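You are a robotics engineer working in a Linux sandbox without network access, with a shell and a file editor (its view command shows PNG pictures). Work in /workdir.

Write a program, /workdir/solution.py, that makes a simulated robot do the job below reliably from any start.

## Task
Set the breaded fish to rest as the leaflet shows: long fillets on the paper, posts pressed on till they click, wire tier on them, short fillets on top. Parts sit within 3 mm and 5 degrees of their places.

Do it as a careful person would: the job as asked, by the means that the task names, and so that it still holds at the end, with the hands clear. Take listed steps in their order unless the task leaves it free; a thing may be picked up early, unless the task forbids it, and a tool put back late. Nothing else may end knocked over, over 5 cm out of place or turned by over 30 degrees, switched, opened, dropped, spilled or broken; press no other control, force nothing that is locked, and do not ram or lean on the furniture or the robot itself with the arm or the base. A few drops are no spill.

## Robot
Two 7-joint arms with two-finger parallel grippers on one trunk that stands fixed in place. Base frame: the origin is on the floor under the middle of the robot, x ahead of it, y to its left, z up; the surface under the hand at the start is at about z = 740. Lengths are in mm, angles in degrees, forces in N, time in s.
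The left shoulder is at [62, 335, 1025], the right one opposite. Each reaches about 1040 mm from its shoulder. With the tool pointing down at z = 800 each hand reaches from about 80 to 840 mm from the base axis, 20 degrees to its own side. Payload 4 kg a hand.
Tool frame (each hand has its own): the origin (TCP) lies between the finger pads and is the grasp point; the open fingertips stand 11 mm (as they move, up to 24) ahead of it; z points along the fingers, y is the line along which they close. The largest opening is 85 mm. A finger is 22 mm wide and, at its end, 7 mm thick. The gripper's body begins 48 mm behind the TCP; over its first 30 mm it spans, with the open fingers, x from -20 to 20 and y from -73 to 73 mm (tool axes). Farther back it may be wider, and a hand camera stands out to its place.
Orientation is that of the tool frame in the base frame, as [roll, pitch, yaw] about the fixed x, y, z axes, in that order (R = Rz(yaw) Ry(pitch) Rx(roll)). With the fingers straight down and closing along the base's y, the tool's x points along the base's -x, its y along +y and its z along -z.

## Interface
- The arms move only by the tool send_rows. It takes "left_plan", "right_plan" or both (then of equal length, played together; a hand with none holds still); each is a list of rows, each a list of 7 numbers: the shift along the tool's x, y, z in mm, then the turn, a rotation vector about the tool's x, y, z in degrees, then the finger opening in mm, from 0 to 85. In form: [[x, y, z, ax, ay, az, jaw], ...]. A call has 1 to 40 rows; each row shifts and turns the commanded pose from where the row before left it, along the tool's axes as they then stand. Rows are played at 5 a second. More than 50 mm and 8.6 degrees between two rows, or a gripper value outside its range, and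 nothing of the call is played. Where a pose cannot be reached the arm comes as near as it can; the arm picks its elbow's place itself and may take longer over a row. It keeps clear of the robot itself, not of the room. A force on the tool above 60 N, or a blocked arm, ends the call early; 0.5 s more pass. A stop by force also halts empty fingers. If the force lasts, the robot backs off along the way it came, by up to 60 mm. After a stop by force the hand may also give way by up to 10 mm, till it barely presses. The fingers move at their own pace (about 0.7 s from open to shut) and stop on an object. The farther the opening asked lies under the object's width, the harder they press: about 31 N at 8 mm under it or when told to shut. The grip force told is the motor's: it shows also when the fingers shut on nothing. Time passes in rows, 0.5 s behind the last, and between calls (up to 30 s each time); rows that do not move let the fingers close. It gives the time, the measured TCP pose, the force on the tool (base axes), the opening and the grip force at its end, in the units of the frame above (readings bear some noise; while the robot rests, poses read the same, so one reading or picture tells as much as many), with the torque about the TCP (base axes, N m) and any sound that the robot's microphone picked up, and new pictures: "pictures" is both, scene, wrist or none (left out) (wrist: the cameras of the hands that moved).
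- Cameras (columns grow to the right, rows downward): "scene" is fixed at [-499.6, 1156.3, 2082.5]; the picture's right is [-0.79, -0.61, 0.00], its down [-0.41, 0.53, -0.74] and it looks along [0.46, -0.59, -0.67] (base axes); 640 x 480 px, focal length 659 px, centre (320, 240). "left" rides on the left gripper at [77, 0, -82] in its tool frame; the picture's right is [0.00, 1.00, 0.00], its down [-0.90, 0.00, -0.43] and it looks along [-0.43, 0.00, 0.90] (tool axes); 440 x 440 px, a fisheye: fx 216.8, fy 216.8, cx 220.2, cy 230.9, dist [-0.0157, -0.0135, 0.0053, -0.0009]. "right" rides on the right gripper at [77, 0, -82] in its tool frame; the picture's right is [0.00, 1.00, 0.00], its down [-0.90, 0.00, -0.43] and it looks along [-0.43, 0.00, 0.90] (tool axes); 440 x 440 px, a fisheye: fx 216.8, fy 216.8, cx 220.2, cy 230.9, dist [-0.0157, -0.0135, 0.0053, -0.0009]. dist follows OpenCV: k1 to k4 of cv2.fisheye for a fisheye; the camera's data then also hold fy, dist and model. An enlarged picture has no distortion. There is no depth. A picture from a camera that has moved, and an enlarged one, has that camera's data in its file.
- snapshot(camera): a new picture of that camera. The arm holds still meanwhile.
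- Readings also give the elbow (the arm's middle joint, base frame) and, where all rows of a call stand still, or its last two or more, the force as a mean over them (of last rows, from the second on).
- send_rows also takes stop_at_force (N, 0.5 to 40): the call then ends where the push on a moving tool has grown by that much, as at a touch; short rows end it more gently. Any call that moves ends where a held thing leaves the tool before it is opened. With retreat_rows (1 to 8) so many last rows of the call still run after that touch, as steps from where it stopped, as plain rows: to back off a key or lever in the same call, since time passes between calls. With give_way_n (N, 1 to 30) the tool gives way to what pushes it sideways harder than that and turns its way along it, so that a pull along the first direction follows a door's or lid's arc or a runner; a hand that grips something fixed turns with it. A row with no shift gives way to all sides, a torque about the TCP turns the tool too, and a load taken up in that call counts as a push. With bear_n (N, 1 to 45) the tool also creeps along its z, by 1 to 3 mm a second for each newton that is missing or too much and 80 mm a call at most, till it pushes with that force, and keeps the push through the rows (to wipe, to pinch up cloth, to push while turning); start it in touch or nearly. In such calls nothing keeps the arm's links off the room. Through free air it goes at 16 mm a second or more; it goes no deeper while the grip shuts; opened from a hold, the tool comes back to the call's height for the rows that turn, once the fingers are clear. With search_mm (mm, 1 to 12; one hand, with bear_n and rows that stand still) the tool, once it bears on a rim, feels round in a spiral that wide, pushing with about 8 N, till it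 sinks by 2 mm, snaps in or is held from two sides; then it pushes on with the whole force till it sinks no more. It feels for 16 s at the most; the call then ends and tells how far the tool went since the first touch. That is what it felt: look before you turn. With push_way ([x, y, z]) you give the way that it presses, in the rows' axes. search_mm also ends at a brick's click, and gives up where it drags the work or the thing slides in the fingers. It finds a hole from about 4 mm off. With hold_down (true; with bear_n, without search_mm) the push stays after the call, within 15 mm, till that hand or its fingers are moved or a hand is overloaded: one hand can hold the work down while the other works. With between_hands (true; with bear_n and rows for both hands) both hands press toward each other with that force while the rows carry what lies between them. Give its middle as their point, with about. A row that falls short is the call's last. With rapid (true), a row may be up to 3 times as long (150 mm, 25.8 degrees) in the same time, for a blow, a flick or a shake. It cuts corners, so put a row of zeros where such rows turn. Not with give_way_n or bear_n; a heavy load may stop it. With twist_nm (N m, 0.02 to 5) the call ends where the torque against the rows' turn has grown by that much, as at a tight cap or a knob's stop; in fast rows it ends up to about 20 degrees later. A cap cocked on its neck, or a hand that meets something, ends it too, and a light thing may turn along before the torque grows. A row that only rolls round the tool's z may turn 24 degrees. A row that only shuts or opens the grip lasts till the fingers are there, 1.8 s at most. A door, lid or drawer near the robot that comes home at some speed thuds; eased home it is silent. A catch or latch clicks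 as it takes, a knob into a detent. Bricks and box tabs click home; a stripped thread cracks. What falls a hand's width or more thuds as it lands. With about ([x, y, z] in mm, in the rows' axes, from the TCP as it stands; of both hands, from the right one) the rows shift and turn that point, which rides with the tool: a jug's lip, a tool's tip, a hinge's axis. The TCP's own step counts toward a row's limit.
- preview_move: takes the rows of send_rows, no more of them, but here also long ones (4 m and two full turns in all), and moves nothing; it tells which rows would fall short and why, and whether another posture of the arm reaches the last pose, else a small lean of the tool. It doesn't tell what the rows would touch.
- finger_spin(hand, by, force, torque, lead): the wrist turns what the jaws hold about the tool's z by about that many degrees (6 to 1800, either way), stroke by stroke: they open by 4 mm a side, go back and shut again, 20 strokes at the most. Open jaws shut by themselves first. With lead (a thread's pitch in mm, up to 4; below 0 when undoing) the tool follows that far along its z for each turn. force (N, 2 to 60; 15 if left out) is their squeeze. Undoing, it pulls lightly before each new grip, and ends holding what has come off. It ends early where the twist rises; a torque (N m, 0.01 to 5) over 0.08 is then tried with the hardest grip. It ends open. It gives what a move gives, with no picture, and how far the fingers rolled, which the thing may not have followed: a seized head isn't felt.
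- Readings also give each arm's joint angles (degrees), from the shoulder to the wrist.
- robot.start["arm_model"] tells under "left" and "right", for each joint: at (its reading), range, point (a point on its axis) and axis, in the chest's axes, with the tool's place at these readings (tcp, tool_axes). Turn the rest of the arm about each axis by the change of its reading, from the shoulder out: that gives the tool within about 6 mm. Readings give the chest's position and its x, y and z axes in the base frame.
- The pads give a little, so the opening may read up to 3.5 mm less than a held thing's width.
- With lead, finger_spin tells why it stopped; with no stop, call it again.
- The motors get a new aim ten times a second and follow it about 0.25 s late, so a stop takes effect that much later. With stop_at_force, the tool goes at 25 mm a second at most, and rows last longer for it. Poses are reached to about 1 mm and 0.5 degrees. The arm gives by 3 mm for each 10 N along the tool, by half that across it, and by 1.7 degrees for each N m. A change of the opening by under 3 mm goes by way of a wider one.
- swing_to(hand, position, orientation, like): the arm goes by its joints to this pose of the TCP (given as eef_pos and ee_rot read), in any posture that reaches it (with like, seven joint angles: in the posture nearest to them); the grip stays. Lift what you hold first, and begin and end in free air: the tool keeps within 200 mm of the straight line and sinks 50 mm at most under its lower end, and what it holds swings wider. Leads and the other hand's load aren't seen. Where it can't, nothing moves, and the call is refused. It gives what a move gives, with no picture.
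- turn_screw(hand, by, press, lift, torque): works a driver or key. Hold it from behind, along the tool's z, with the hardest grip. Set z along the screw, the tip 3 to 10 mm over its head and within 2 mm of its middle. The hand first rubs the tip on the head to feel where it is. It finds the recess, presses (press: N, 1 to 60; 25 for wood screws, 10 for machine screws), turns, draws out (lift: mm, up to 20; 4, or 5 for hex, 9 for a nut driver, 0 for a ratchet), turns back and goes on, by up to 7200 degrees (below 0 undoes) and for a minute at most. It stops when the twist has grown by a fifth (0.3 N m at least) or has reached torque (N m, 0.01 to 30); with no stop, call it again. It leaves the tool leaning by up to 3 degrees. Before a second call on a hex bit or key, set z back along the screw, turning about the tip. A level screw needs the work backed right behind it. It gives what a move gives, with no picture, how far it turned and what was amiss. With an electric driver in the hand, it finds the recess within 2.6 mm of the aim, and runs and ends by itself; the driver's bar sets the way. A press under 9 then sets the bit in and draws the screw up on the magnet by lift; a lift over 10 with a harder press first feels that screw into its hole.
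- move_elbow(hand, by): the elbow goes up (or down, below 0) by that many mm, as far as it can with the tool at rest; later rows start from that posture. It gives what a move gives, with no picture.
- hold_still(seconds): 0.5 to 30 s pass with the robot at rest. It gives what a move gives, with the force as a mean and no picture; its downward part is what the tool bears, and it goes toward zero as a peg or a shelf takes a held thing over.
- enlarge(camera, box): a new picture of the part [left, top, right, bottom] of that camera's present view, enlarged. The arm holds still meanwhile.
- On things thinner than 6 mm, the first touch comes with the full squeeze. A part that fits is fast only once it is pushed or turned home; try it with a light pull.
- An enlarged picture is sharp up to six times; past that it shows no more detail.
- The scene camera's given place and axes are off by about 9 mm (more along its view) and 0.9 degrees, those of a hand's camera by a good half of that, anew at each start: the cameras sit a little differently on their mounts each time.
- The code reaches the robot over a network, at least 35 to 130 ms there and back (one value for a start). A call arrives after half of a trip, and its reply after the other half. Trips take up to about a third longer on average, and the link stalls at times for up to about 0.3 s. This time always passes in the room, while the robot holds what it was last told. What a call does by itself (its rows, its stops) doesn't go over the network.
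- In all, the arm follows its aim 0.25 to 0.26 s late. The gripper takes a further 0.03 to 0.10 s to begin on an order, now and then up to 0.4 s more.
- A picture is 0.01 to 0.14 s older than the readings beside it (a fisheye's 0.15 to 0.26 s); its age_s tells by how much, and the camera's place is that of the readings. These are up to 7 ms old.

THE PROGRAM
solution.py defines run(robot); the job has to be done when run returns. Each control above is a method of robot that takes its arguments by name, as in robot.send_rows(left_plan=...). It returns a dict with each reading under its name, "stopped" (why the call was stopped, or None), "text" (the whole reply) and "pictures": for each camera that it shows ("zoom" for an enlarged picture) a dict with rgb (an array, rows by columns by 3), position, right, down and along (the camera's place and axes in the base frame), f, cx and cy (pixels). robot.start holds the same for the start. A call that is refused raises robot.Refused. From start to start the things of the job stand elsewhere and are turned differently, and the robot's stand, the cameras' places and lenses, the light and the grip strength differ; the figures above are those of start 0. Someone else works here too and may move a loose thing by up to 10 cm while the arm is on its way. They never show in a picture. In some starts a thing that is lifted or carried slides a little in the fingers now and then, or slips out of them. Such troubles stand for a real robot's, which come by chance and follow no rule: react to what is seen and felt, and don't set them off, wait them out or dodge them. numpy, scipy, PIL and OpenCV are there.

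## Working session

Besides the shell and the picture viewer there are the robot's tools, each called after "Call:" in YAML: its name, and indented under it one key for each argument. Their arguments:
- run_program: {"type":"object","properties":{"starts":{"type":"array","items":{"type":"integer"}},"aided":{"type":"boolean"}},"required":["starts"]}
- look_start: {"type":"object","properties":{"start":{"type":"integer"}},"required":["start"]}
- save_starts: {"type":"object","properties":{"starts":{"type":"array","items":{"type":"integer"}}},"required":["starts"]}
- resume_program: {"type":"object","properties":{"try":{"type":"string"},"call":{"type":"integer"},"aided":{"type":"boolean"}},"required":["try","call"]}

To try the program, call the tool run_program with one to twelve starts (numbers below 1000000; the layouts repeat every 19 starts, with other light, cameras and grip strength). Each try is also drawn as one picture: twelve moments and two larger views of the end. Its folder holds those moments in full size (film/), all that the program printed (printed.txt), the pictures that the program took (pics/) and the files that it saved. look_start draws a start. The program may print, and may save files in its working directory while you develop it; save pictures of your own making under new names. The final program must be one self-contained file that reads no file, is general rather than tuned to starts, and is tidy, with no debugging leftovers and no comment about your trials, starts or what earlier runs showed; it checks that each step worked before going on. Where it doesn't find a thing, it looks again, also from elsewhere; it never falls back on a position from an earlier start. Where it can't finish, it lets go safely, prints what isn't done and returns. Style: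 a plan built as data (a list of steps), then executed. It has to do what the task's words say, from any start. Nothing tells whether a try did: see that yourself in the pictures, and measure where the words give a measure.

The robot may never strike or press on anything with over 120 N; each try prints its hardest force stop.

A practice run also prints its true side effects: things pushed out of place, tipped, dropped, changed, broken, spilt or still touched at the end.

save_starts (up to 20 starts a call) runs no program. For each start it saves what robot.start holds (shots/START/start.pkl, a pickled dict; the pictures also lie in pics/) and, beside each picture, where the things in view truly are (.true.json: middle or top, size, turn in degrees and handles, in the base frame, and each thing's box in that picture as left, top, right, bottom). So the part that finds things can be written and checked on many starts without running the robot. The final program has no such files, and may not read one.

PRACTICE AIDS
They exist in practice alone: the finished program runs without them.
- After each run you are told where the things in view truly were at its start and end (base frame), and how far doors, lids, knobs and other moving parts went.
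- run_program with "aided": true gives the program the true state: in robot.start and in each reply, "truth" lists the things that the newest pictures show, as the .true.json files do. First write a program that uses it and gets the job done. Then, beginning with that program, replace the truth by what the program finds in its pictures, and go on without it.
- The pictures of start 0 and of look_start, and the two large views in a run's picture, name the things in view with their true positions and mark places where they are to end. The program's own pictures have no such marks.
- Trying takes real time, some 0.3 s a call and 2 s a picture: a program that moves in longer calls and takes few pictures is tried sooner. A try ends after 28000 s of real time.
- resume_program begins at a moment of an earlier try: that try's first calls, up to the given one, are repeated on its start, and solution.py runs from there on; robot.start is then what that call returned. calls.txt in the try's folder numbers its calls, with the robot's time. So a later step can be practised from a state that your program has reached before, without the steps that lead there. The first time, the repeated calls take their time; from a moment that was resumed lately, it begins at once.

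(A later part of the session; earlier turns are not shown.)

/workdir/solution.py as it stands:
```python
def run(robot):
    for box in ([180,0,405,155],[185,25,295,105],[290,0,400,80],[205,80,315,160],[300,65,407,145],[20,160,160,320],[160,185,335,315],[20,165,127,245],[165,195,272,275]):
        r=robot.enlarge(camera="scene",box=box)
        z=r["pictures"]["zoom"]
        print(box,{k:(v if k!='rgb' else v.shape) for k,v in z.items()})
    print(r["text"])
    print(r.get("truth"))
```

View /workdir/my/a.png

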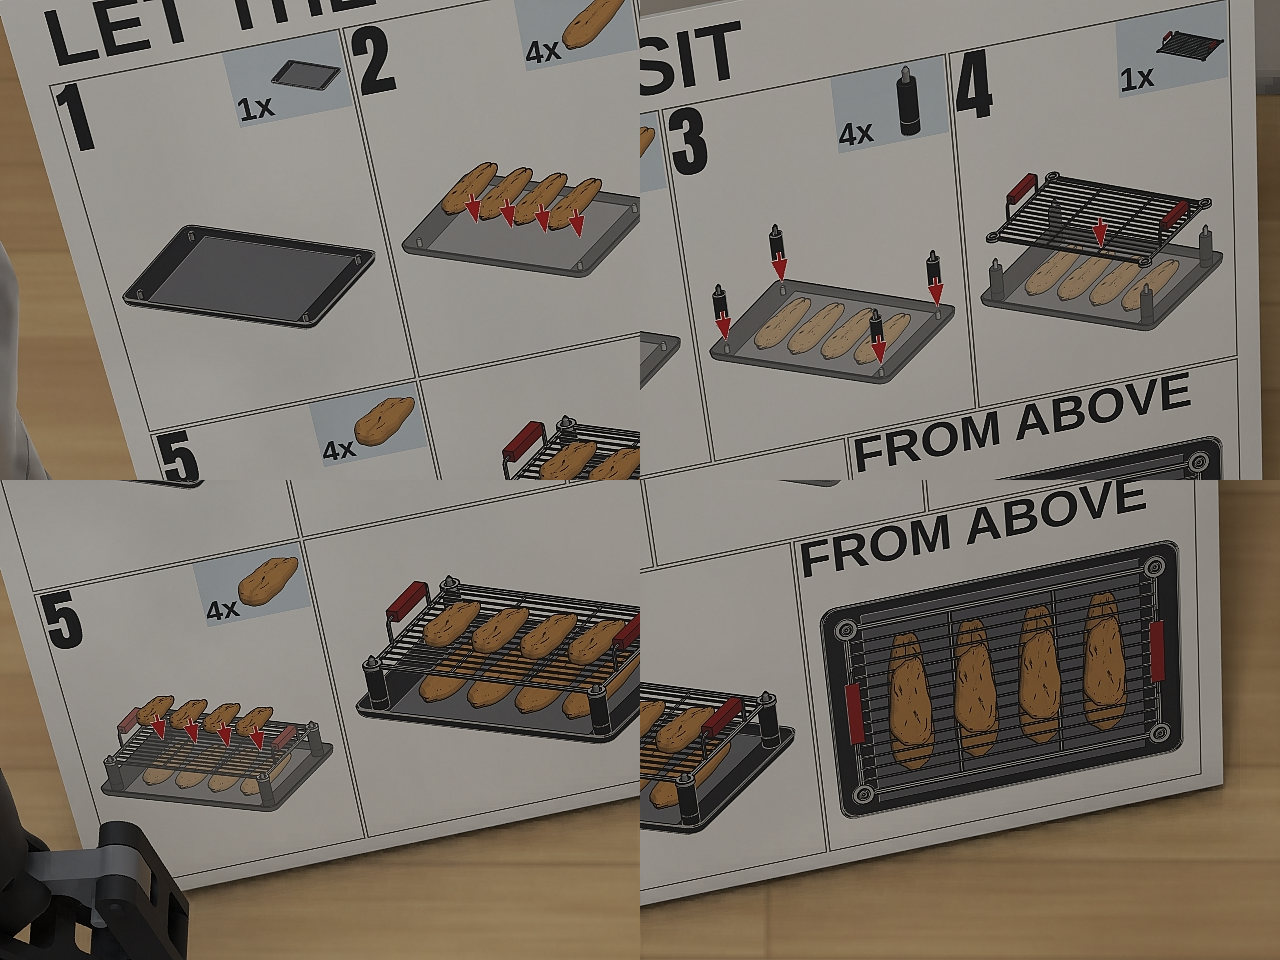

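View /workdir/my/b.png

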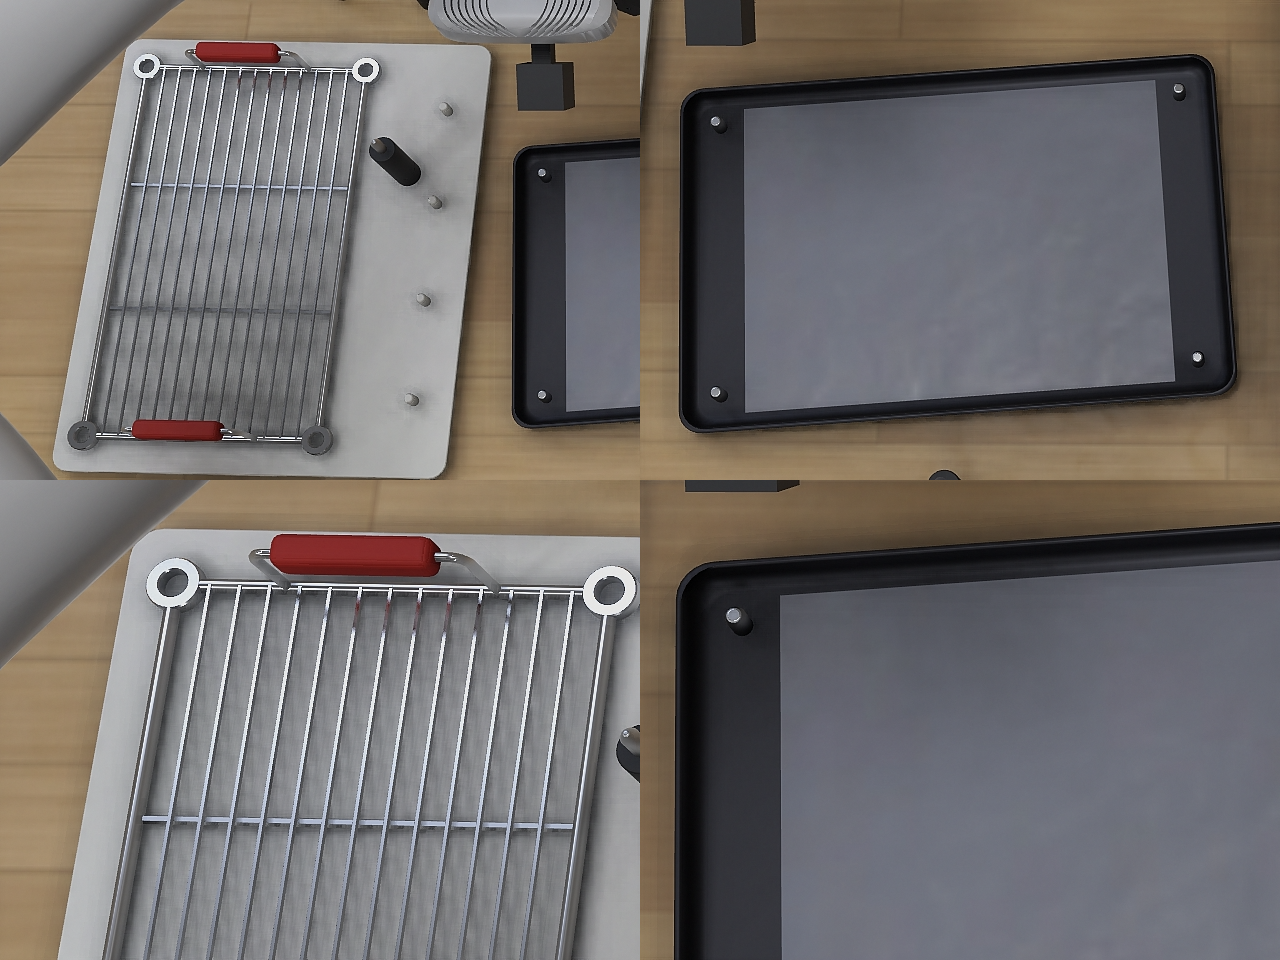

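View /workdir/runs/003_start5/film.png

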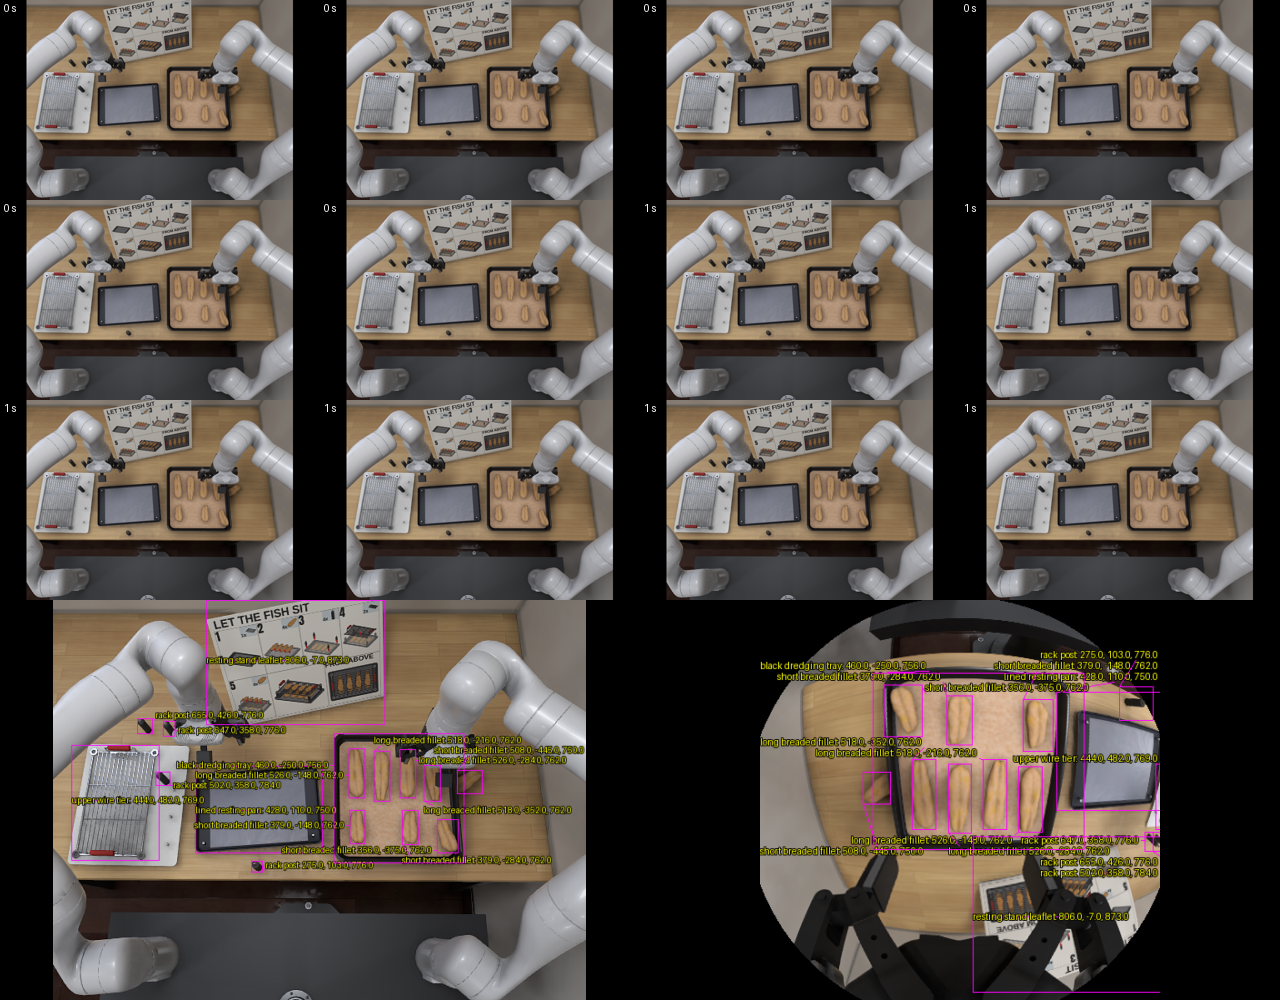

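```bash
cd /workdir; awk '/^--- 17/,/^--- 18/' /tmp/all.txt; grep -v " 0 \[7" /tmp/all.txt | grep -v "^---"; cat runs/003_start5/calls.txt; python3 -c "
import json,pickle
for s in range(19):
    d=pickle.load(open(f'shots/{s}/start.pkl','rb'))
    print(s,[ (c,d['pictures'][c]['f'],d['pictures'][c]['cx'],d['pictures'][c]['cy'],d['pictures'][c]['rgb'].shape[:2]) for c in ['left','right']], d['pictures']['left']['dist'], d['left_joint angles'], d['right_joint angles'])
"
```

```text
--- 17 [444.1, 119.5, 1054.1] [180.0, 0.0, 180.0] [547.9, -352.2, 990.5] [180.0, 0.1, -179.9] [0.0, -0.1, 1024.6] [1.0, 0.0004, 0.0] [ 322.   904.6 1561.7]
   black dredging tray [560.0, -300.0, 756.0] [315.0, 340.0, 32.0] -90.0 0 [740.0, 772.0] 
   lined resting pan [566.0, 53.0, 750.0] [325.0, 212.0, 20.0] -92.0 0 [740.0, 759.0] 
   long breaded fillet [618.0, -266.0, 762.0] [41.0, 140.0, 21.0] 88.0 0 [752.0, 773.0] 
   long breaded fillet [626.0, -334.0, 762.0] [41.0, 140.0, 21.0] -92.0 0 [752.0, 773.0] 
   long breaded fillet [645.0, -203.0, 762.0] [41.0, 140.0, 21.0] -88.0 0 [752.0, 773.0] 
   long breaded fillet [679.0, -480.0, 750.0] [41.0, 140.0, 21.0] -93.0 0 [740.0, 761.0] 
   rack post [383.0, 60.0, 776.0] [19.0, 19.0, 72.0] -120.0 0 [740.0, 812.0] 
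   rack post [529.0, 227.0, 762.0] [19.0, 19.0, 72.0] -20.0 68 [736.0, 788.0] 
   rack post [722.0, -13.0, 776.0] [19.0, 19.0, 72.0] -47.0 0 [740.0, 812.0] 
   rack post [735.0, 223.0, 776.0] [19.0, 19.0, 72.0] 13.0 0 [740.0, 812.0] 
   short breaded fillet [369.0, -259.0, 750.0] [40.0, 88.0, 20.0] -170.0 0 [740.0, 760.0] 
   short breaded fillet [471.0, -266.0, 762.0] [40.0, 88.0, 20.0] 88.0 0 [752.0, 772.0] 
   short breaded fillet [479.0, -198.0, 762.0] [40.0, 88.0, 20.0] -87.0 0 [752.0, 772.0] 
   short breaded fillet [489.0, -419.0, 762.0] [40.0, 88.0, 20.0] 109.0 0 [752.0, 772.0] 
   upper wire tier [613.0, 484.0, 769.0] [301.0, 187.0, 43.0] -30.0 0 [748.0, 791.0] 
   white drying board [564.0, 405.0, 750.0] [280.0, 330.0, 20.0] -85.0 0 [740.0, 760.0] 
--- 18 [511.9, 182.5, 987.5] [180.0, 0.0, -180.0] [525.8, -246.9, 989.5] [-180.0, 0.0, -180.0] [-0.0, 0.1, 1024.9] [1.0, 0.0, 0.0] [ 142.4  -66.9 1917. ]
   rack post [529.0, 227.0, 762.0] [19.0, 19.0, 72.0] -20.0 68 [736.0, 788.0] 
1 0.1 s enlarge
2 0.2 s enlarge
3 0.2 s enlarge
4 0.3 s enlarge
5 0.4 s enlarge
6 0.5 s enlarge
7 0.6 s enlarge
8 0.7 s enlarge
9 0.8 s enlarge
0 [('left', 216.8, 220.2, 230.9, (440, 440)), ('right', 216.8, 220.2, 230.9, (440, 440))] [-0.0157 -0.0135  0.0053 -0.0009] [21.3, 36.9, -21.1, 49.1, 12.5, 95.7, 142.8] [29.4, 28.4, 56.8, 79.7, -23.6, 84.3, -153.6]
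1 [('left', 216.8, 220.2, 230.9, (440, 440)), ('right', 216.8, 220.2, 230.9, (440, 440))] [-0.0157 -0.0135  0.0053 -0.0009] [-17.0, 22.7, -42.6, 82.3, 15.3, 80.9, 154.2] [-6.8, 33.6, -44.8, 81.3, 23.8, 74.8, 140.6]
2 [('left', 216.8, 220.2, 230.9, (440, 440)), ('right', 216.8, 220.2, 230.9, (440, 440))] [-0.0157 -0.0135  0.0053 -0.0009] [14.8, 22.3, -24.2, 79.9, 9.1, 79.7, 141.0] [31.3, 40.2, 70.1, 85.8, -38.0, 80.6, -139.3]
3 [('left', 216.8, 220.2, 230.9, (440, 440)), ('right', 216.8, 220.2, 230.9, (440, 440))] [-0.0157 -0.0135  0.0053 -0.0009] [12.6, 19.6, -23.7, 79.6, 7.8, 82.4, 143.9] [-32.6, 33.1, -70.1, 88.7, 31.4, 80.3, 140.2]
4 [('left', 216.8, 220.2, 230.9, (440, 440)), ('right', 216.8, 220.2, 230.9, (440, 440))] [-0.0157 -0.0135  0.0053 -0.0009] [-18.0, 29.0, -50.1, 86.3, 22.7, 75.3, 145.7] [-0.9, 33.5, -40.2, 76.0, 21.3, 77.9, 141.2]
5 [('left', 216.8, 220.2, 230.9, (440, 440)), ('right', 216.8, 220.2, 230.9, (440, 440))] [-0.0157 -0.0135  0.0053 -0.0009] [-5.1, 32.8, -41.9, 81.0, 22.1, 74.5, 141.8] [-40.2, 39.9, -83.5, 92.8, 39.9, 83.7, 133.4]
6 [('left', 216.8, 220.2, 230.9, (440, 440)), ('right', 216.8, 220.2, 230.9, (440, 440))] [-0.0157 -0.0135  0.0053 -0.0009] [-3.6, 16.5, -37.2, 85.5, 10.0, 81.4, 146.0] [-24.8, 33.0, -62.9, 86.2, 29.7, 78.8, 139.9]
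7 [('left', 216.8, 220.2, 230.9, (440, 440)), ('right', 216.8, 220.2, 230.9, (440, 440))] [-0.0157 -0.0135  0.0053 -0.0009] [14.2, 21.5, -25.0, 76.2, 8.9, 84.2, 141.5] [-27.4, 26.8, -54.5, 92.0, 22.6, 73.0, 149.1]
8 [('left', 216.8, 220.2, 230.9, (440, 440)), ('right', 216.8, 220.2, 230.9, (440, 440))] [-0.0157 -0.0135  0.0053 -0.0009] [0.1, 17.1, -34.1, 84.4, 9.6, 81.4, 145.6] [-13.3, 31.0, -50.6, 80.0, 23.9, 80.0, 142.7]
9 [('left', 216.8, 220.2, 230.9, (440, 440)), ('right', 216.8, 220.2, 230.9, (440, 440))] [-0.0157 -0.0135  0.0053 -0.0009] [-1.1, 23.1, -43.4, 83.9, 15.8, 79.3, 137.1] [-43.5, 38.8, -86.0, 92.4, 38.9, 85.6, 135.2]
10 [('left', 216.8, 220.2, 230.9, (440, 440)), ('right', 216.8, 220.2, 230.9, (440, 440))] [-0.0157 -0.0135  0.0053 -0.0009] [38.4, 17.1, -5.3, 88.3, 1.6, 74.7, 136.1] [16.7, 25.8, 49.5, 89.7, -20.1, 73.8, -144.4]
11 [('left', 216.8, 220.2, 230.9, (440, 440)), ('right', 216.8, 220.2, 230.9, (440, 440))] [-0.0157 -0.0135  0.0053 -0.0009] [17.9, 22.3, -21.5, 74.7, 8.1, 84.4, 141.2] [50.3, 23.5, 79.4, 92.6, -23.2, 83.3, -148.9]
12 [('left', 216.8, 220.2, 230.9, (440, 440)), ('right', 216.8, 220.2, 230.9, (440, 440))] [-0.0157 -0.0135  0.0053 -0.0009] [16.5, 22.0, -22.7, 75.9, 8.3, 83.7, 141.4] [-41.2, 34.3, -81.9, 86.7, 34.0, 88.1, 139.7]
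13 [('left', 216.8, 220.2, 230.9, (440, 440)), ('right', 216.8, 220.2, 230.9, (440, 440))] [-0.0157 -0.0135  0.0053 -0.0009] [-11.5, 32.7, -50.8, 79.8, 25.3, 79.2, 140.5] [1.6, 21.0, -37.8, 83.1, 12.8, 80.2, 140.3]
14 [('left', 216.8, 220.2, 230.9, (440, 440)), ('right', 216.8, 220.2, 230.9, (440, 440))] [-0.0157 -0.0135  0.0053 -0.0009] [15.4, 21.7, -23.6, 76.5, 8.5, 83.5, 141.6] [-43.1, 33.6, -82.9, 86.6, 33.3, 88.9, 140.9]
15 [('left', 216.8, 220.2, 230.9, (440, 440)), ('right', 216.8, 220.2, 230.9, (440, 440))] [-0.0157 -0.0135  0.0053 -0.0009] [-3.7, 23.3, -28.8, 79.0, 11.1, 80.5, 155.1] [-19.9, 31.1, -55.2, 85.7, 25.8, 76.7, 142.7]
16 [('left', 216.8, 220.2, 230.9, (440, 440)), ('right', 216.8, 220.2, 230.9, (440, 440))] [-0.0157 -0.0135  0.0053 -0.0009] [-8.5, 29.5, -39.4, 85.9, 19.2, 71.5, 146.6] [-8.4, 18.2, -44.2, 87.4, 12.8, 79.6, 143.3]
17 [('left', 216.8, 220.2, 230.9, (440, 440)), ('right', 216.8, 220.2, 230.9, (440, 440))] [-0.0157 -0.0135  0.0053 -0.0009] [7.4, 20.8, -30.9, 82.5, 10.7, 79.6, 141.4] [28.1, 32.9, 52.0, 83.0, -26.1, 76.7, -154.6]
18 [('left', 216.8, 220.2, 230.9, (440, 440)), ('right', 216.8, 220.2, 230.9, (440, 440))] [-0.0157 -0.0135  0.0053 -0.0009] [-6.8, 30.9, -40.3, 83.7, 20.4, 72.8, 144.6] [-21.5, 34.8, -53.8, 83.7, 28.4, 75.8, 145.7]
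```

```bash
mkdir -p /workdir/dev && cd /workdir/dev && cat > probe_base.py <<'EOF'
import numpy as np, cv2, pickle
from scipy.spatial.transform import Rotation as Rot
A=np.array
def rot(axis,deg): return Rot.from_euler(axis,deg,degrees=True).as_matrix()
def down(yaw,tilt=0): return rot('z',yaw)@rot('y',-tilt)@np.diag([-1.,1,-1])
class P:
    def __init__(s,robot):
        s.r=robot; s.last=dict(robot.start); s.jaw={'left':85,'right':85}; s.n=0
    def upd(s,r):
        s.last.update({k:v for k,v in r.items()}); return r
    def pose(s,h):
        return A(s.last[h+'_eef_pos'],float),Rot.from_euler('xyz',s.last[h+'_ee_rot'],degrees=True).as_matrix()
    def rows(s,h,p1,R1,step=45,ang=8,start=None):
        p,R=start or s.pose(h)
        rv=Rot.from_matrix(R.T@R1).as_rotvec(degrees=True)
        n=int(max(1,np.ceil(np.linalg.norm(p1-p)/step),np.ceil(np.linalg.norm(rv)/ang)))
        out=[];d=(A(p1)-p)/n; dR=Rot.from_rotvec(rv/n,degrees=True).as_matrix()
        for i in range(n):
            out.append([*map(float,R.T@d),*map(float,rv/n),s.jaw[h]]); R=R@dR
        return out
    def send(s,h,rows,**k):
        for i in range(0,len(rows),40):
            r=s.upd(s.r.send_rows(**{h+'_plan':rows[i:i+40]},**k))
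            if r['stopped']: print('STOP',r['stopped']); break
        return r
    def go(s,h,p1,R1=None,step=45,ang=8,say=True,**k):
        if R1 is None: R1=s.pose(h)[1]
        p1=A(p1,float)
        r=s.send(h,s.rows(h,p1,R1,step,ang),**k)
        p,R=s.pose(h)
        if say: print('go',h,p1.round(1),'err',(p-p1).round(1),Rot.from_matrix(R@R1.T).as_rotvec(degrees=True).round(2),'q',s.last[h+'_joint angles'],'F',s.last[h+'_ft_force'],'T',s.last[h+'_wrist_torque'],'w',s.last[h+'_grip_width'],s.last[h+'_finger_force'],'t',s.last['time'],s.extra(r))
        return r
    def extra(s,r):
        return [l for l in r['text'].split('\n') if not l.startswith(('left_','right_','chest','time','pictures'))] or ''
    def grip(s,h,w):
        s.jaw[h]=w
        r=s.send(h,[[0,0,0,0,0,0,w]])
        print('grip',h,w,s.last[h+'_grip_width'],s.last[h+'_finger_force'],s.last[h+'_ft_force'],s.extra(r))
    def snap(s,c,tag=''):
        r=s.r.snapshot(camera=c); return s.keep(r['pictures'][c],c,tag,r)
    def keep(s,pic,c,tag,r):
        s.n+=1
        d=dict(pic); d['hand']=c; d['truth']=r.get('truth')
        if c!='scene': d['tool']=s.pose(c)
        pickle.dump(d,open(f'p{s.n:03d}_{tag}.pkl','wb')); return d
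    def zoom(s,c,box,tag=''):
        r=s.r.enlarge(camera=c,box=[float(b) for b in box]); return s.keep(r['pictures']['zoom'],c,tag,r)
    def cam(s,h):
        p,R=s.pose(h); al=A([-0.4299,0,0.9029]); ri=A([0,1.,0])
        return p+R@A([76.5,0,-81.5]),R@np.stack([ri,np.cross(al,ri),al],1)
    def zoom_at(s,h,X,half,tag=''):
        c,M=s.cam(h); v=M.T@(A(X)-c); th=np.arctan2(np.hypot(v[0],v[1]),v[2])
        u=A([220.2,230.9])+216.8*th*(1-0.0157*th**2-0.0135*th**4+0.0053*th**6)*v[:2]/np.hypot(v[0],v[1])
        return s.zoom(h,[u[0]-half,u[1]-half,u[0]+half,u[1]+half],tag)
    def look(s,h,X,dist,yaw,tilt,**k):
        R=down(yaw,tilt); c=A(X)-dist*(R@A([-0.4299,0,0.9029]))
        return s.go(h,c-R@A([76.5,0,-81.5]),R,**k)
EOF
cat > p1.py <<'EOF'
def run(robot):
    s=P(robot)
    X=[780,-130,805]
    s.look('right',X,230,13,30)
    s.snap('right','leaf')
    z=s.zoom_at('right',X,100,'leaf'); print({k:(v if k!='rgb' else v.shape) for k,v in z.items() if k!='truth'})
    s.zoom_at('right',X,75,'leaf')
    z=s.zoom('right',[300,100,400,160],'off'); print({k:(v if k!='rgb' else v.shape) for k,v in z.items() if k!='truth'})
    s.look('right',[522,-182,765],220,0,-25)
    s.snap('right','long'); s.zoom_at('right',[522,-182,765],80,'long')
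    s.look('right',[379,-148,765],220,0,-25)
    s.snap('right','short'); s.zoom_at('right',[379,-148,765],60,'short')
    s.look('left',[428,110,750],300,0,-10)
    s.snap('left','pan'); s.zoom_at('left',[428,110,750],120,'pan')
    s.look('left',[502,358,784],200,60,25)
    s.snap('left','post'); s.zoom_at('left',[502,358,784],50,'post')
    s.look('left',[590,480,775],200,80,25)
    s.snap('left','handle'); s.zoom_at('left',[590,480,775],80,'handle')
    s.zoom_at('left',[655,426,776],50,'post')
    s.look('left',[590,480,775],220,0,20)
    s.snap('left','handle'); s.zoom_at('left',[590,480,775],100,'handle')
    s.look('left',[444,482,755],300,0,-25)
    s.snap('left','tier'); s.zoom_at('left',[444,482,755],120,'tier')
EOF
cat probe_base.py p1.py > ../solution.py
```

```text
(no output)
```

Call:
run_program:
  starts: [5]
  aided: true

```text
start 5: the program ran to its end; ended at 19 s after 27 calls; force stops 0; side effects: none; picture: runs/004_start5/film.png
truly, at the start (base frame, mm): lined resting pan middle [428.0, 110.0, 750.0], turned -86.0 degrees; upper wire tier middle [444.0, 482.0, 769.0], turned -1.0 degrees; long breaded fillet middle [526.0, -148.0, 762.0], turned -87.0 degrees; long breaded fillet middle [518.0, -216.0, 762.0], turned 88.0 degrees; long breaded fillet middle [526.0, -284.0, 762.0], turned -92.0 degrees; long breaded fillet middle [518.0, -352.0, 762.0], turned 93.0 degrees; short breaded fillet middle [379.0, -148.0, 762.0], turned -87.0 degrees; short breaded fillet middle [356.0, -375.0, 762.0], turned -72.0 degrees; short breaded fillet middle [379.0, -284.0, 762.0], turned -92.0 degrees; short breaded fillet middle [508.0, -445.0, 750.0], turned -144.0 degrees; rack post middle [275.0, 103.0, 776.0],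 turned 50.0 degrees; rack post middle [655.0, 426.0, 776.0], turned -26.0 degrees; rack post middle [647.0, 358.0, 776.0], turned 93.0 degrees; rack post middle [502.0, 358.0, 784.0], turned -49.0 degrees; black dredging tray middle [460.0, -250.0, 756.0], turned -90.0 degrees; resting stand leaflet middle [806.0, -7.0, 873.0], turned -77.0 degrees
truly, at the end (base frame, mm): lined resting pan middle [428.0, 110.0, 750.0], turned -86.0 degrees; upper wire tier middle [444.0, 482.0, 769.0], turned -1.0 degrees; long breaded fillet middle [526.0, -148.0, 762.0], turned -87.0 degrees; long breaded fillet middle [518.0, -216.0, 762.0], turned 88.0 degrees; long breaded fillet middle [526.0, -284.0, 762.0], turned -92.0 degrees; long breaded fillet middle [518.0, -352.0, 762.0], turned 93.0 degrees; short breaded fillet middle [379.0, -148.0, 762.0], turned -87.0 degrees; short breaded fillet middle [356.0, -375.0, 762.0], turned -72.0 degrees; short breaded fillet middle [379.0, -284.0, 762.0], turned -92.0 degrees; short breaded fillet middle [508.0, -445.0, 750.0], turned -144.0 degrees; rack post middle [275.0, 103.0, 776.0], turned 50.0 degrees; rack post middle [655.0, 426.0, 776.0], turned -26.0 degrees; rack post middle [647.0, 358.0, 776.0], turned 93.0 degrees; rack post middle [502.0, 358.0, 784.0], turned -49.0 degrees; black dredging tray middle [460.0, -250.0, 756.0], turned -90.0 degrees; white drying board middle [443.0, 447.0, 750.0], turned -91.0 degrees
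, 'cy': 218.4, 'age_s': 0.201, 'rgb': (440, 440, 3), 'hand': 'right', 'tool': (array([ 698.5, -147.9,  903.4]), array([[-8.45017310e-01, -2.23250116e-01,  4.85906504e-01],
       [-1.93534800e-01,  9.74761194e-01,  1.11287446e-01],
       [-4.98487740e-01,  1.04083409e-16, -8.66896749e-01]]))}
{'position': array([ 595.6, -172.4,  935.1]), 'right': array([-2.221e-01,  9.751e-01,  2.000e-04]), 'down': array([0.5531, 0.1258, 0.8236]), 'along': array([ 0.803 ,  0.183 , -0.5672]), 'f': 429.1, 'cx': -173.1, 'cy': 519.8, 'age_s': 0.21, 'rgb': (440, 440, 3), 'hand': 'right', 'tool': (array([ 698.5, -147.9,  903.4]), array([[-8.45017310e-01, -2.23250116e-01,  4.85906504e-01],
       [-1.93534800e-01,  9.74761194e-01,  1.11287446e-01],
       [-4.98487740e-01,  1.04083409e-16, -8.66896749e-01]]))}
go right [ 555.1 -182.   878.8] err [ 1.8 -0.3  0.4] [ 0.36 -0.3   0.03] q [-6.9, 68.8, -65.6, 52.4, 42.4, 103.9, 139.4] F [-0.4, 0.6, -0.1] T [0.02, -0.01, 0.0] w 85.1 0.0 t 5.3 ["right joints allow a turn about the tool's z of: [350.0, -40.0]"]
go right [ 412.1 -148.   878.8] err [-1.2 -1.9 -0.5] [-0.27 -0.2   0.03] q [-13.4, 60.3, -70.2, 87.1, 36.0, 86.4, 119.8] F [-0.1, 0.0, -0.3] T [0.02, -0.02, 0.0] w 85.1 0.1 t 7.1 ["right joints allow a turn about the tool's z of: [360.0, -80.0]"]
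go left [409.2 110.  945.6] err [-0.6  0.3 -0.1] [0.1  0.   0.18] q [0.6, 33.0, -44.0, 92.1, 16.6, 71.7, 132.2] F [-0.2, 0.2, -0.1] T [-0.01, -0.01, 0.02] w 85.3 0.1 t 8.7 ["left joints allow a turn about the tool's z of: [90.0, -360.0]"]
go left [476.8 314.3 869.8] err [ 1.3 -0.3 -0.3] [-0.17  0.1  -0.2 ] q [11.9, 27.0, -10.5, 116.4, 45.9, 42.8, 63.0] F [-0.7, -0.8, -0.7] T [0.01, 0.0, 0.01] w 85.3 0.1 t 11.3 ["left joints allow a turn about the tool's z of: [130.0, -350.0]"]
go left [581.2 430.3 860.8] err [-0.9  0.8 -0.1] [0.11 0.07 0.24] q [-0.8, 39.4, -6.1, 92.6, 37.7, 52.0, 71.1] F [-0.3, -0.4, -0.8] T [0.06, 0.01, 0.01] w 85.3 0.0 t 13.0 ["left joints allow a turn about the tool's z of: [120.0, -330.0]"]
go left [532.9 480.  878.9] err [ 1.3 -0.9  0.8] [ 0.09 -0.   -0.37] q [-54.9, 35.2, -47.7, 110.2, 41.2, 30.2, 164.2] F [-0.4, -0.4, 0.1] T [-0.04, 0.03, -0.01] w 85.3 0.0 t 16.2 ["left joints allow a turn about the tool's z of: [30.0, -360.0]"]
go left [476.5 482.  948.8] err [ 0.4 -0.4 -1. ] [-0.27 -0.2   0.13] q [-36.6, 48.1, -44.3, 69.5, 29.8, 99.2, 174.0] F [0.7, 0.1, 0.0] T [0.0, 0.04, 0.01] w 85.3 0.1 t 18.3 ["left joints allow a turn about the tool's z of: [20.0, -360.0]"]
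```

```bash
cd /workdir; ls runs/004_start5; head -c 1200 runs/004_start5/printed.txt; cat > dev/mont.py <<'EOF'
import sys,pickle,glob,numpy as np,cv2
from PIL import Image
def load(f):
    return pickle.load(open(f,'rb'))['rgb'] if f.endswith('.pkl') else np.array(Image.open(f).convert('RGB'))
def mont(ims,out,cols=3,scale=1.0):
    ims=[cv2.resize(i,None,fx=scale,fy=scale,interpolation=cv2.INTER_CUBIC if scale>1 else cv2.INTER_AREA) if scale!=1 else i for i in ims]
    h=max(i.shape[0] for i in ims);w=max(i.shape[1] for i in ims)
    cols=min(cols,len(ims));rows=-(-len(ims)//cols);W=np.zeros((rows*h,cols*w,3),np.uint8)
    for k,i in enumerate(ims): W[k//cols*h:k//cols*h+i.shape[0],k%cols*w:k%cols*w+i.shape[1]]=i if i.ndim==3 else i[...,None]
    Image.fromarray(W).save(out)
if __name__=='__main__':
    mont([load(f) for f in sys.argv[4:]],sys.argv[1],int(sys.argv[2]),float(sys.argv[3]))
EOF
cd runs/004_start5; python3 ../../dev/mont.py ../../my/a.png 3 1.3 p002* p003* p006* p008* p010* p012* p014* p015* p017*
```

```text
calls.txt
film
film.png
p001_leaf.pkl
p002_leaf.pkl
p003_leaf.pkl
p004_off.pkl
p005_long.pkl
p006_long.pkl
p007_short.pkl
p008_short.pkl
p009_pan.pkl
p010_pan.pkl
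p011_post.pkl
p012_post.pkl
p013_handle.pkl
p014_handle.pkl
p015_post.pkl
p016_handle.pkl
p017_handle.pkl
p018_tier.pkl
p019_tier.pkl
pics
printed.txt
solution.py
go right [ 699.7 -148.6  903.1] err [-1.2  0.7  0.3] [-0.02  0.1  -0.1 ] q [-15.9, 54.8, -63.8, 87.3, 77.2, 50.8, 123.7] F [0.4, 0.2, 0.1] T [0.0, 0.01, -0.01] w 85.1 0.0 t 2.3 ["right joints allow a turn about the tool's z of: [360.0, -50.0]"]
{'position': array([ 595.5, -172.1,  935.3]), 'right': array([-0.2226,  0.975 ,  0.    ]), 'down': array([0.5533, 0.1262, 0.8234]), 'along': array([ 0.8028,  0.1833, -0.5674]), 'f': 401.8, 'cx': 221.6, 'cy': 218.4, 'age_s': 0.201, 'rgb': (440, 440, 3), 'hand': 'right', 'tool': (array([ 698.5, -147.9,  903.4]), array([[-8.45017310e-01, -2.23250116e-01,  4.85906504e-01],
       [-1.93534800e-01,  9.74761194e-01,  1.11287446e-01],
       [-4.98487740e-01,  1.04083409e-16, -8.66896749e-01]]))}
{'position': array([ 595.6, -172.4,  935.1]), 'right': array([-2.221e-01,  9.751e-01,  2.000e-04]), 'down': array([0.5531, 0.1258, 0.8236]), 'along': array([ 0.803 ,  0.183 , -0.5672]), 'f': 429.1, 'cx': -173.1, 'cy': 519.8, 'age_s': 0.21, 'rgb': (440, 440, 3), 'hand': 'right', 'tool': (array([ 698.5, -147.9,  903.4]), array([[-8.45017310e-01, -2.23250116e-01,  4.85906504e-01],
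       [-1.93534800e-01,  9.74761194e-01,  1.11287446e-01],
       [-4.98487740
```

View /workdir/my/a.png

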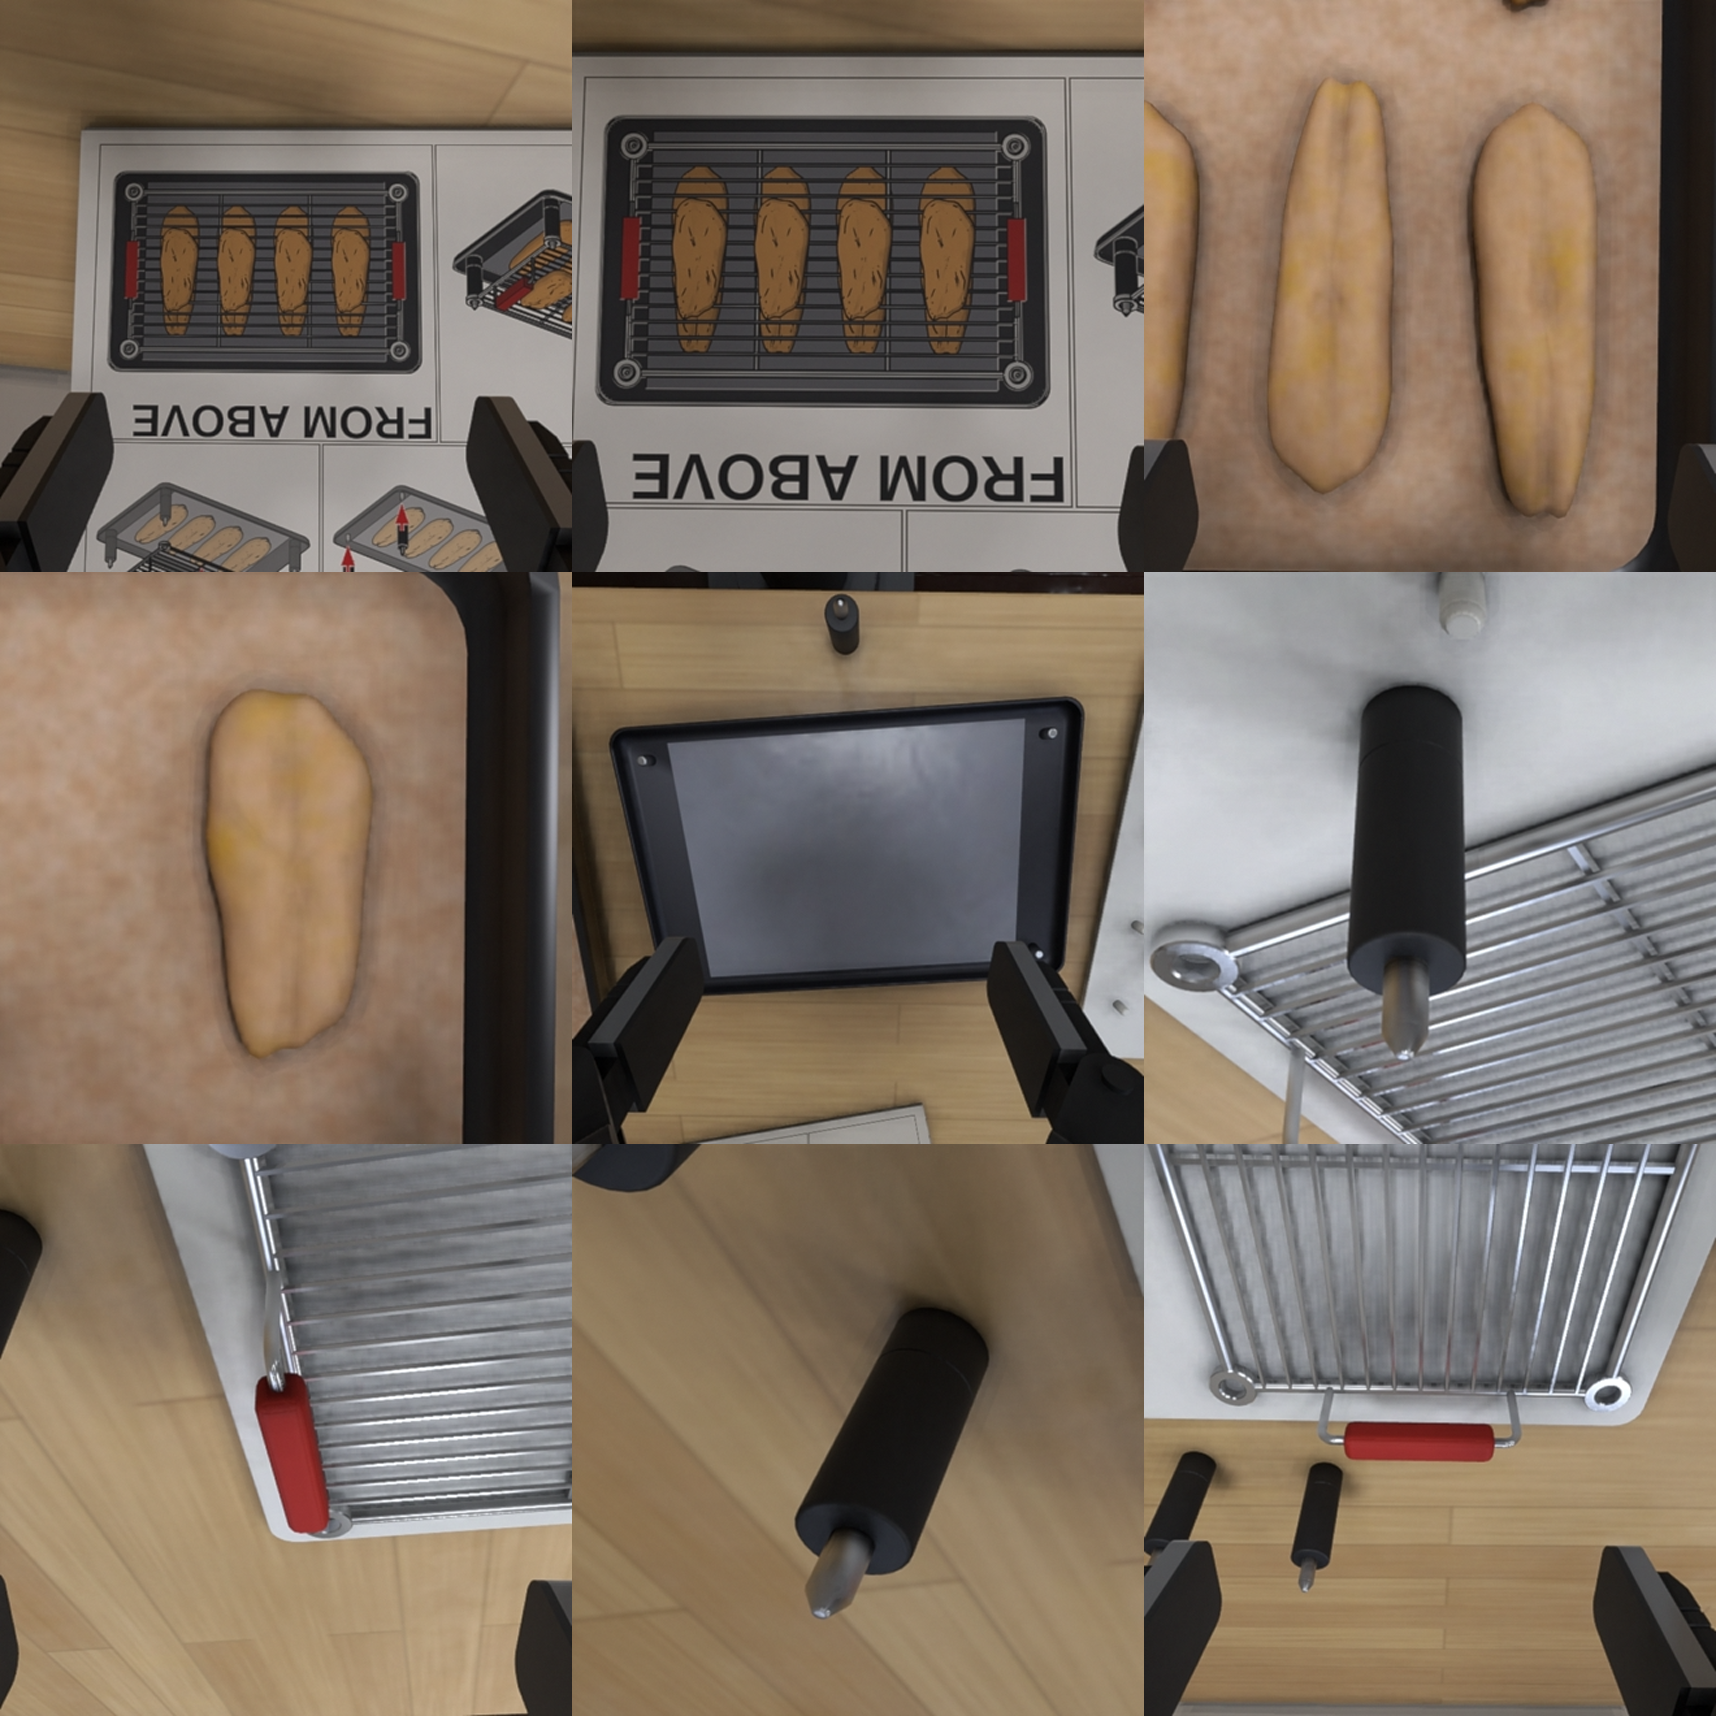

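```bash
cd /workdir/dev; cat > cam.py <<'EOF'
import numpy as np, cv2, pickle, glob
A=np.array
def loadp(run,n):
    return pickle.load(open(glob.glob(f'/workdir/runs/{run}*/p{n:03d}*.pkl')[0],'rb'))
def axes(p): return np.stack([p['right'],p['down'],p['along']],1)
def proj(p,X):
    v=(A(X,float)-p['position'])@axes(p)
    if p.get('model')=='fisheye':
        r=np.hypot(v[...,0],v[...,1])+1e-9; th=np.arctan2(r,v[...,2]); k=p['dist']
        d=th*(1+k[0]*th**2+k[1]*th**4+k[2]*th**6+k[3]*th**8)/r
    else: d=1/v[...,2]
    return np.stack([p['cx']+p['f']*d*v[...,0],p['cy']+p['f']*d*v[...,1]],-1)
def ortho(p,c,z,half,res,yaw=0):
    # columns along local x, rows along local -y
    xs=np.arange(-half[0],half[0]+1e-6,res);ys=np.arange(half[1],-half[1]-1e-6,-res)
    x,y=np.meshgrid(xs,ys);a=np.radians(yaw)
    X=np.stack([c[0]+np.cos(a)*x-np.sin(a)*y,c[1]+np.sin(a)*x+np.cos(a)*y,np.full_like(x,z)],-1)
    u=proj(p,X).astype(np.float32)
    return cv2.remap(p['rgb'],u[...,0],u[...,1],cv2.INTER_CUBIC)
def grid(im,half,res,step=10):
    im=im.copy()
    for x in np.arange(-(half[0]//step)*step,half[0]+1e-6,step):
        u=int(round((x+half[0])/res)); cv2.line(im,(u,0),(u,6 if x%50 else 14),(0,255,0),1)
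        if x%50==0: cv2.putText(im,str(int(x)),(u+2,26),0,.4,(0,255,0))
    for y in np.arange(-(half[1]//step)*step,half[1]+1e-6,step):
        u=int(round((half[1]-y)/res)); cv2.line(im,(0,u),(6 if y%50 else 14,u),(0,255,0),1)
        if y%50==0: cv2.putText(im,str(int(y)),(16,u+4),0,.4,(0,255,0))
    return im
EOF
python3 -c "
from cam import *
from mont import mont
p=loadp('004',19);a=grid(ortho(p,(444,482),753,(170,110),.25,-1),(170,110),.25)
p=loadp('004',10);b=grid(ortho(p,(428,110),757,(170,110),.25,-86),(170,110),.25)
mont([a,b],'../my/a.png',1)
"
```

```text
(no output)
```

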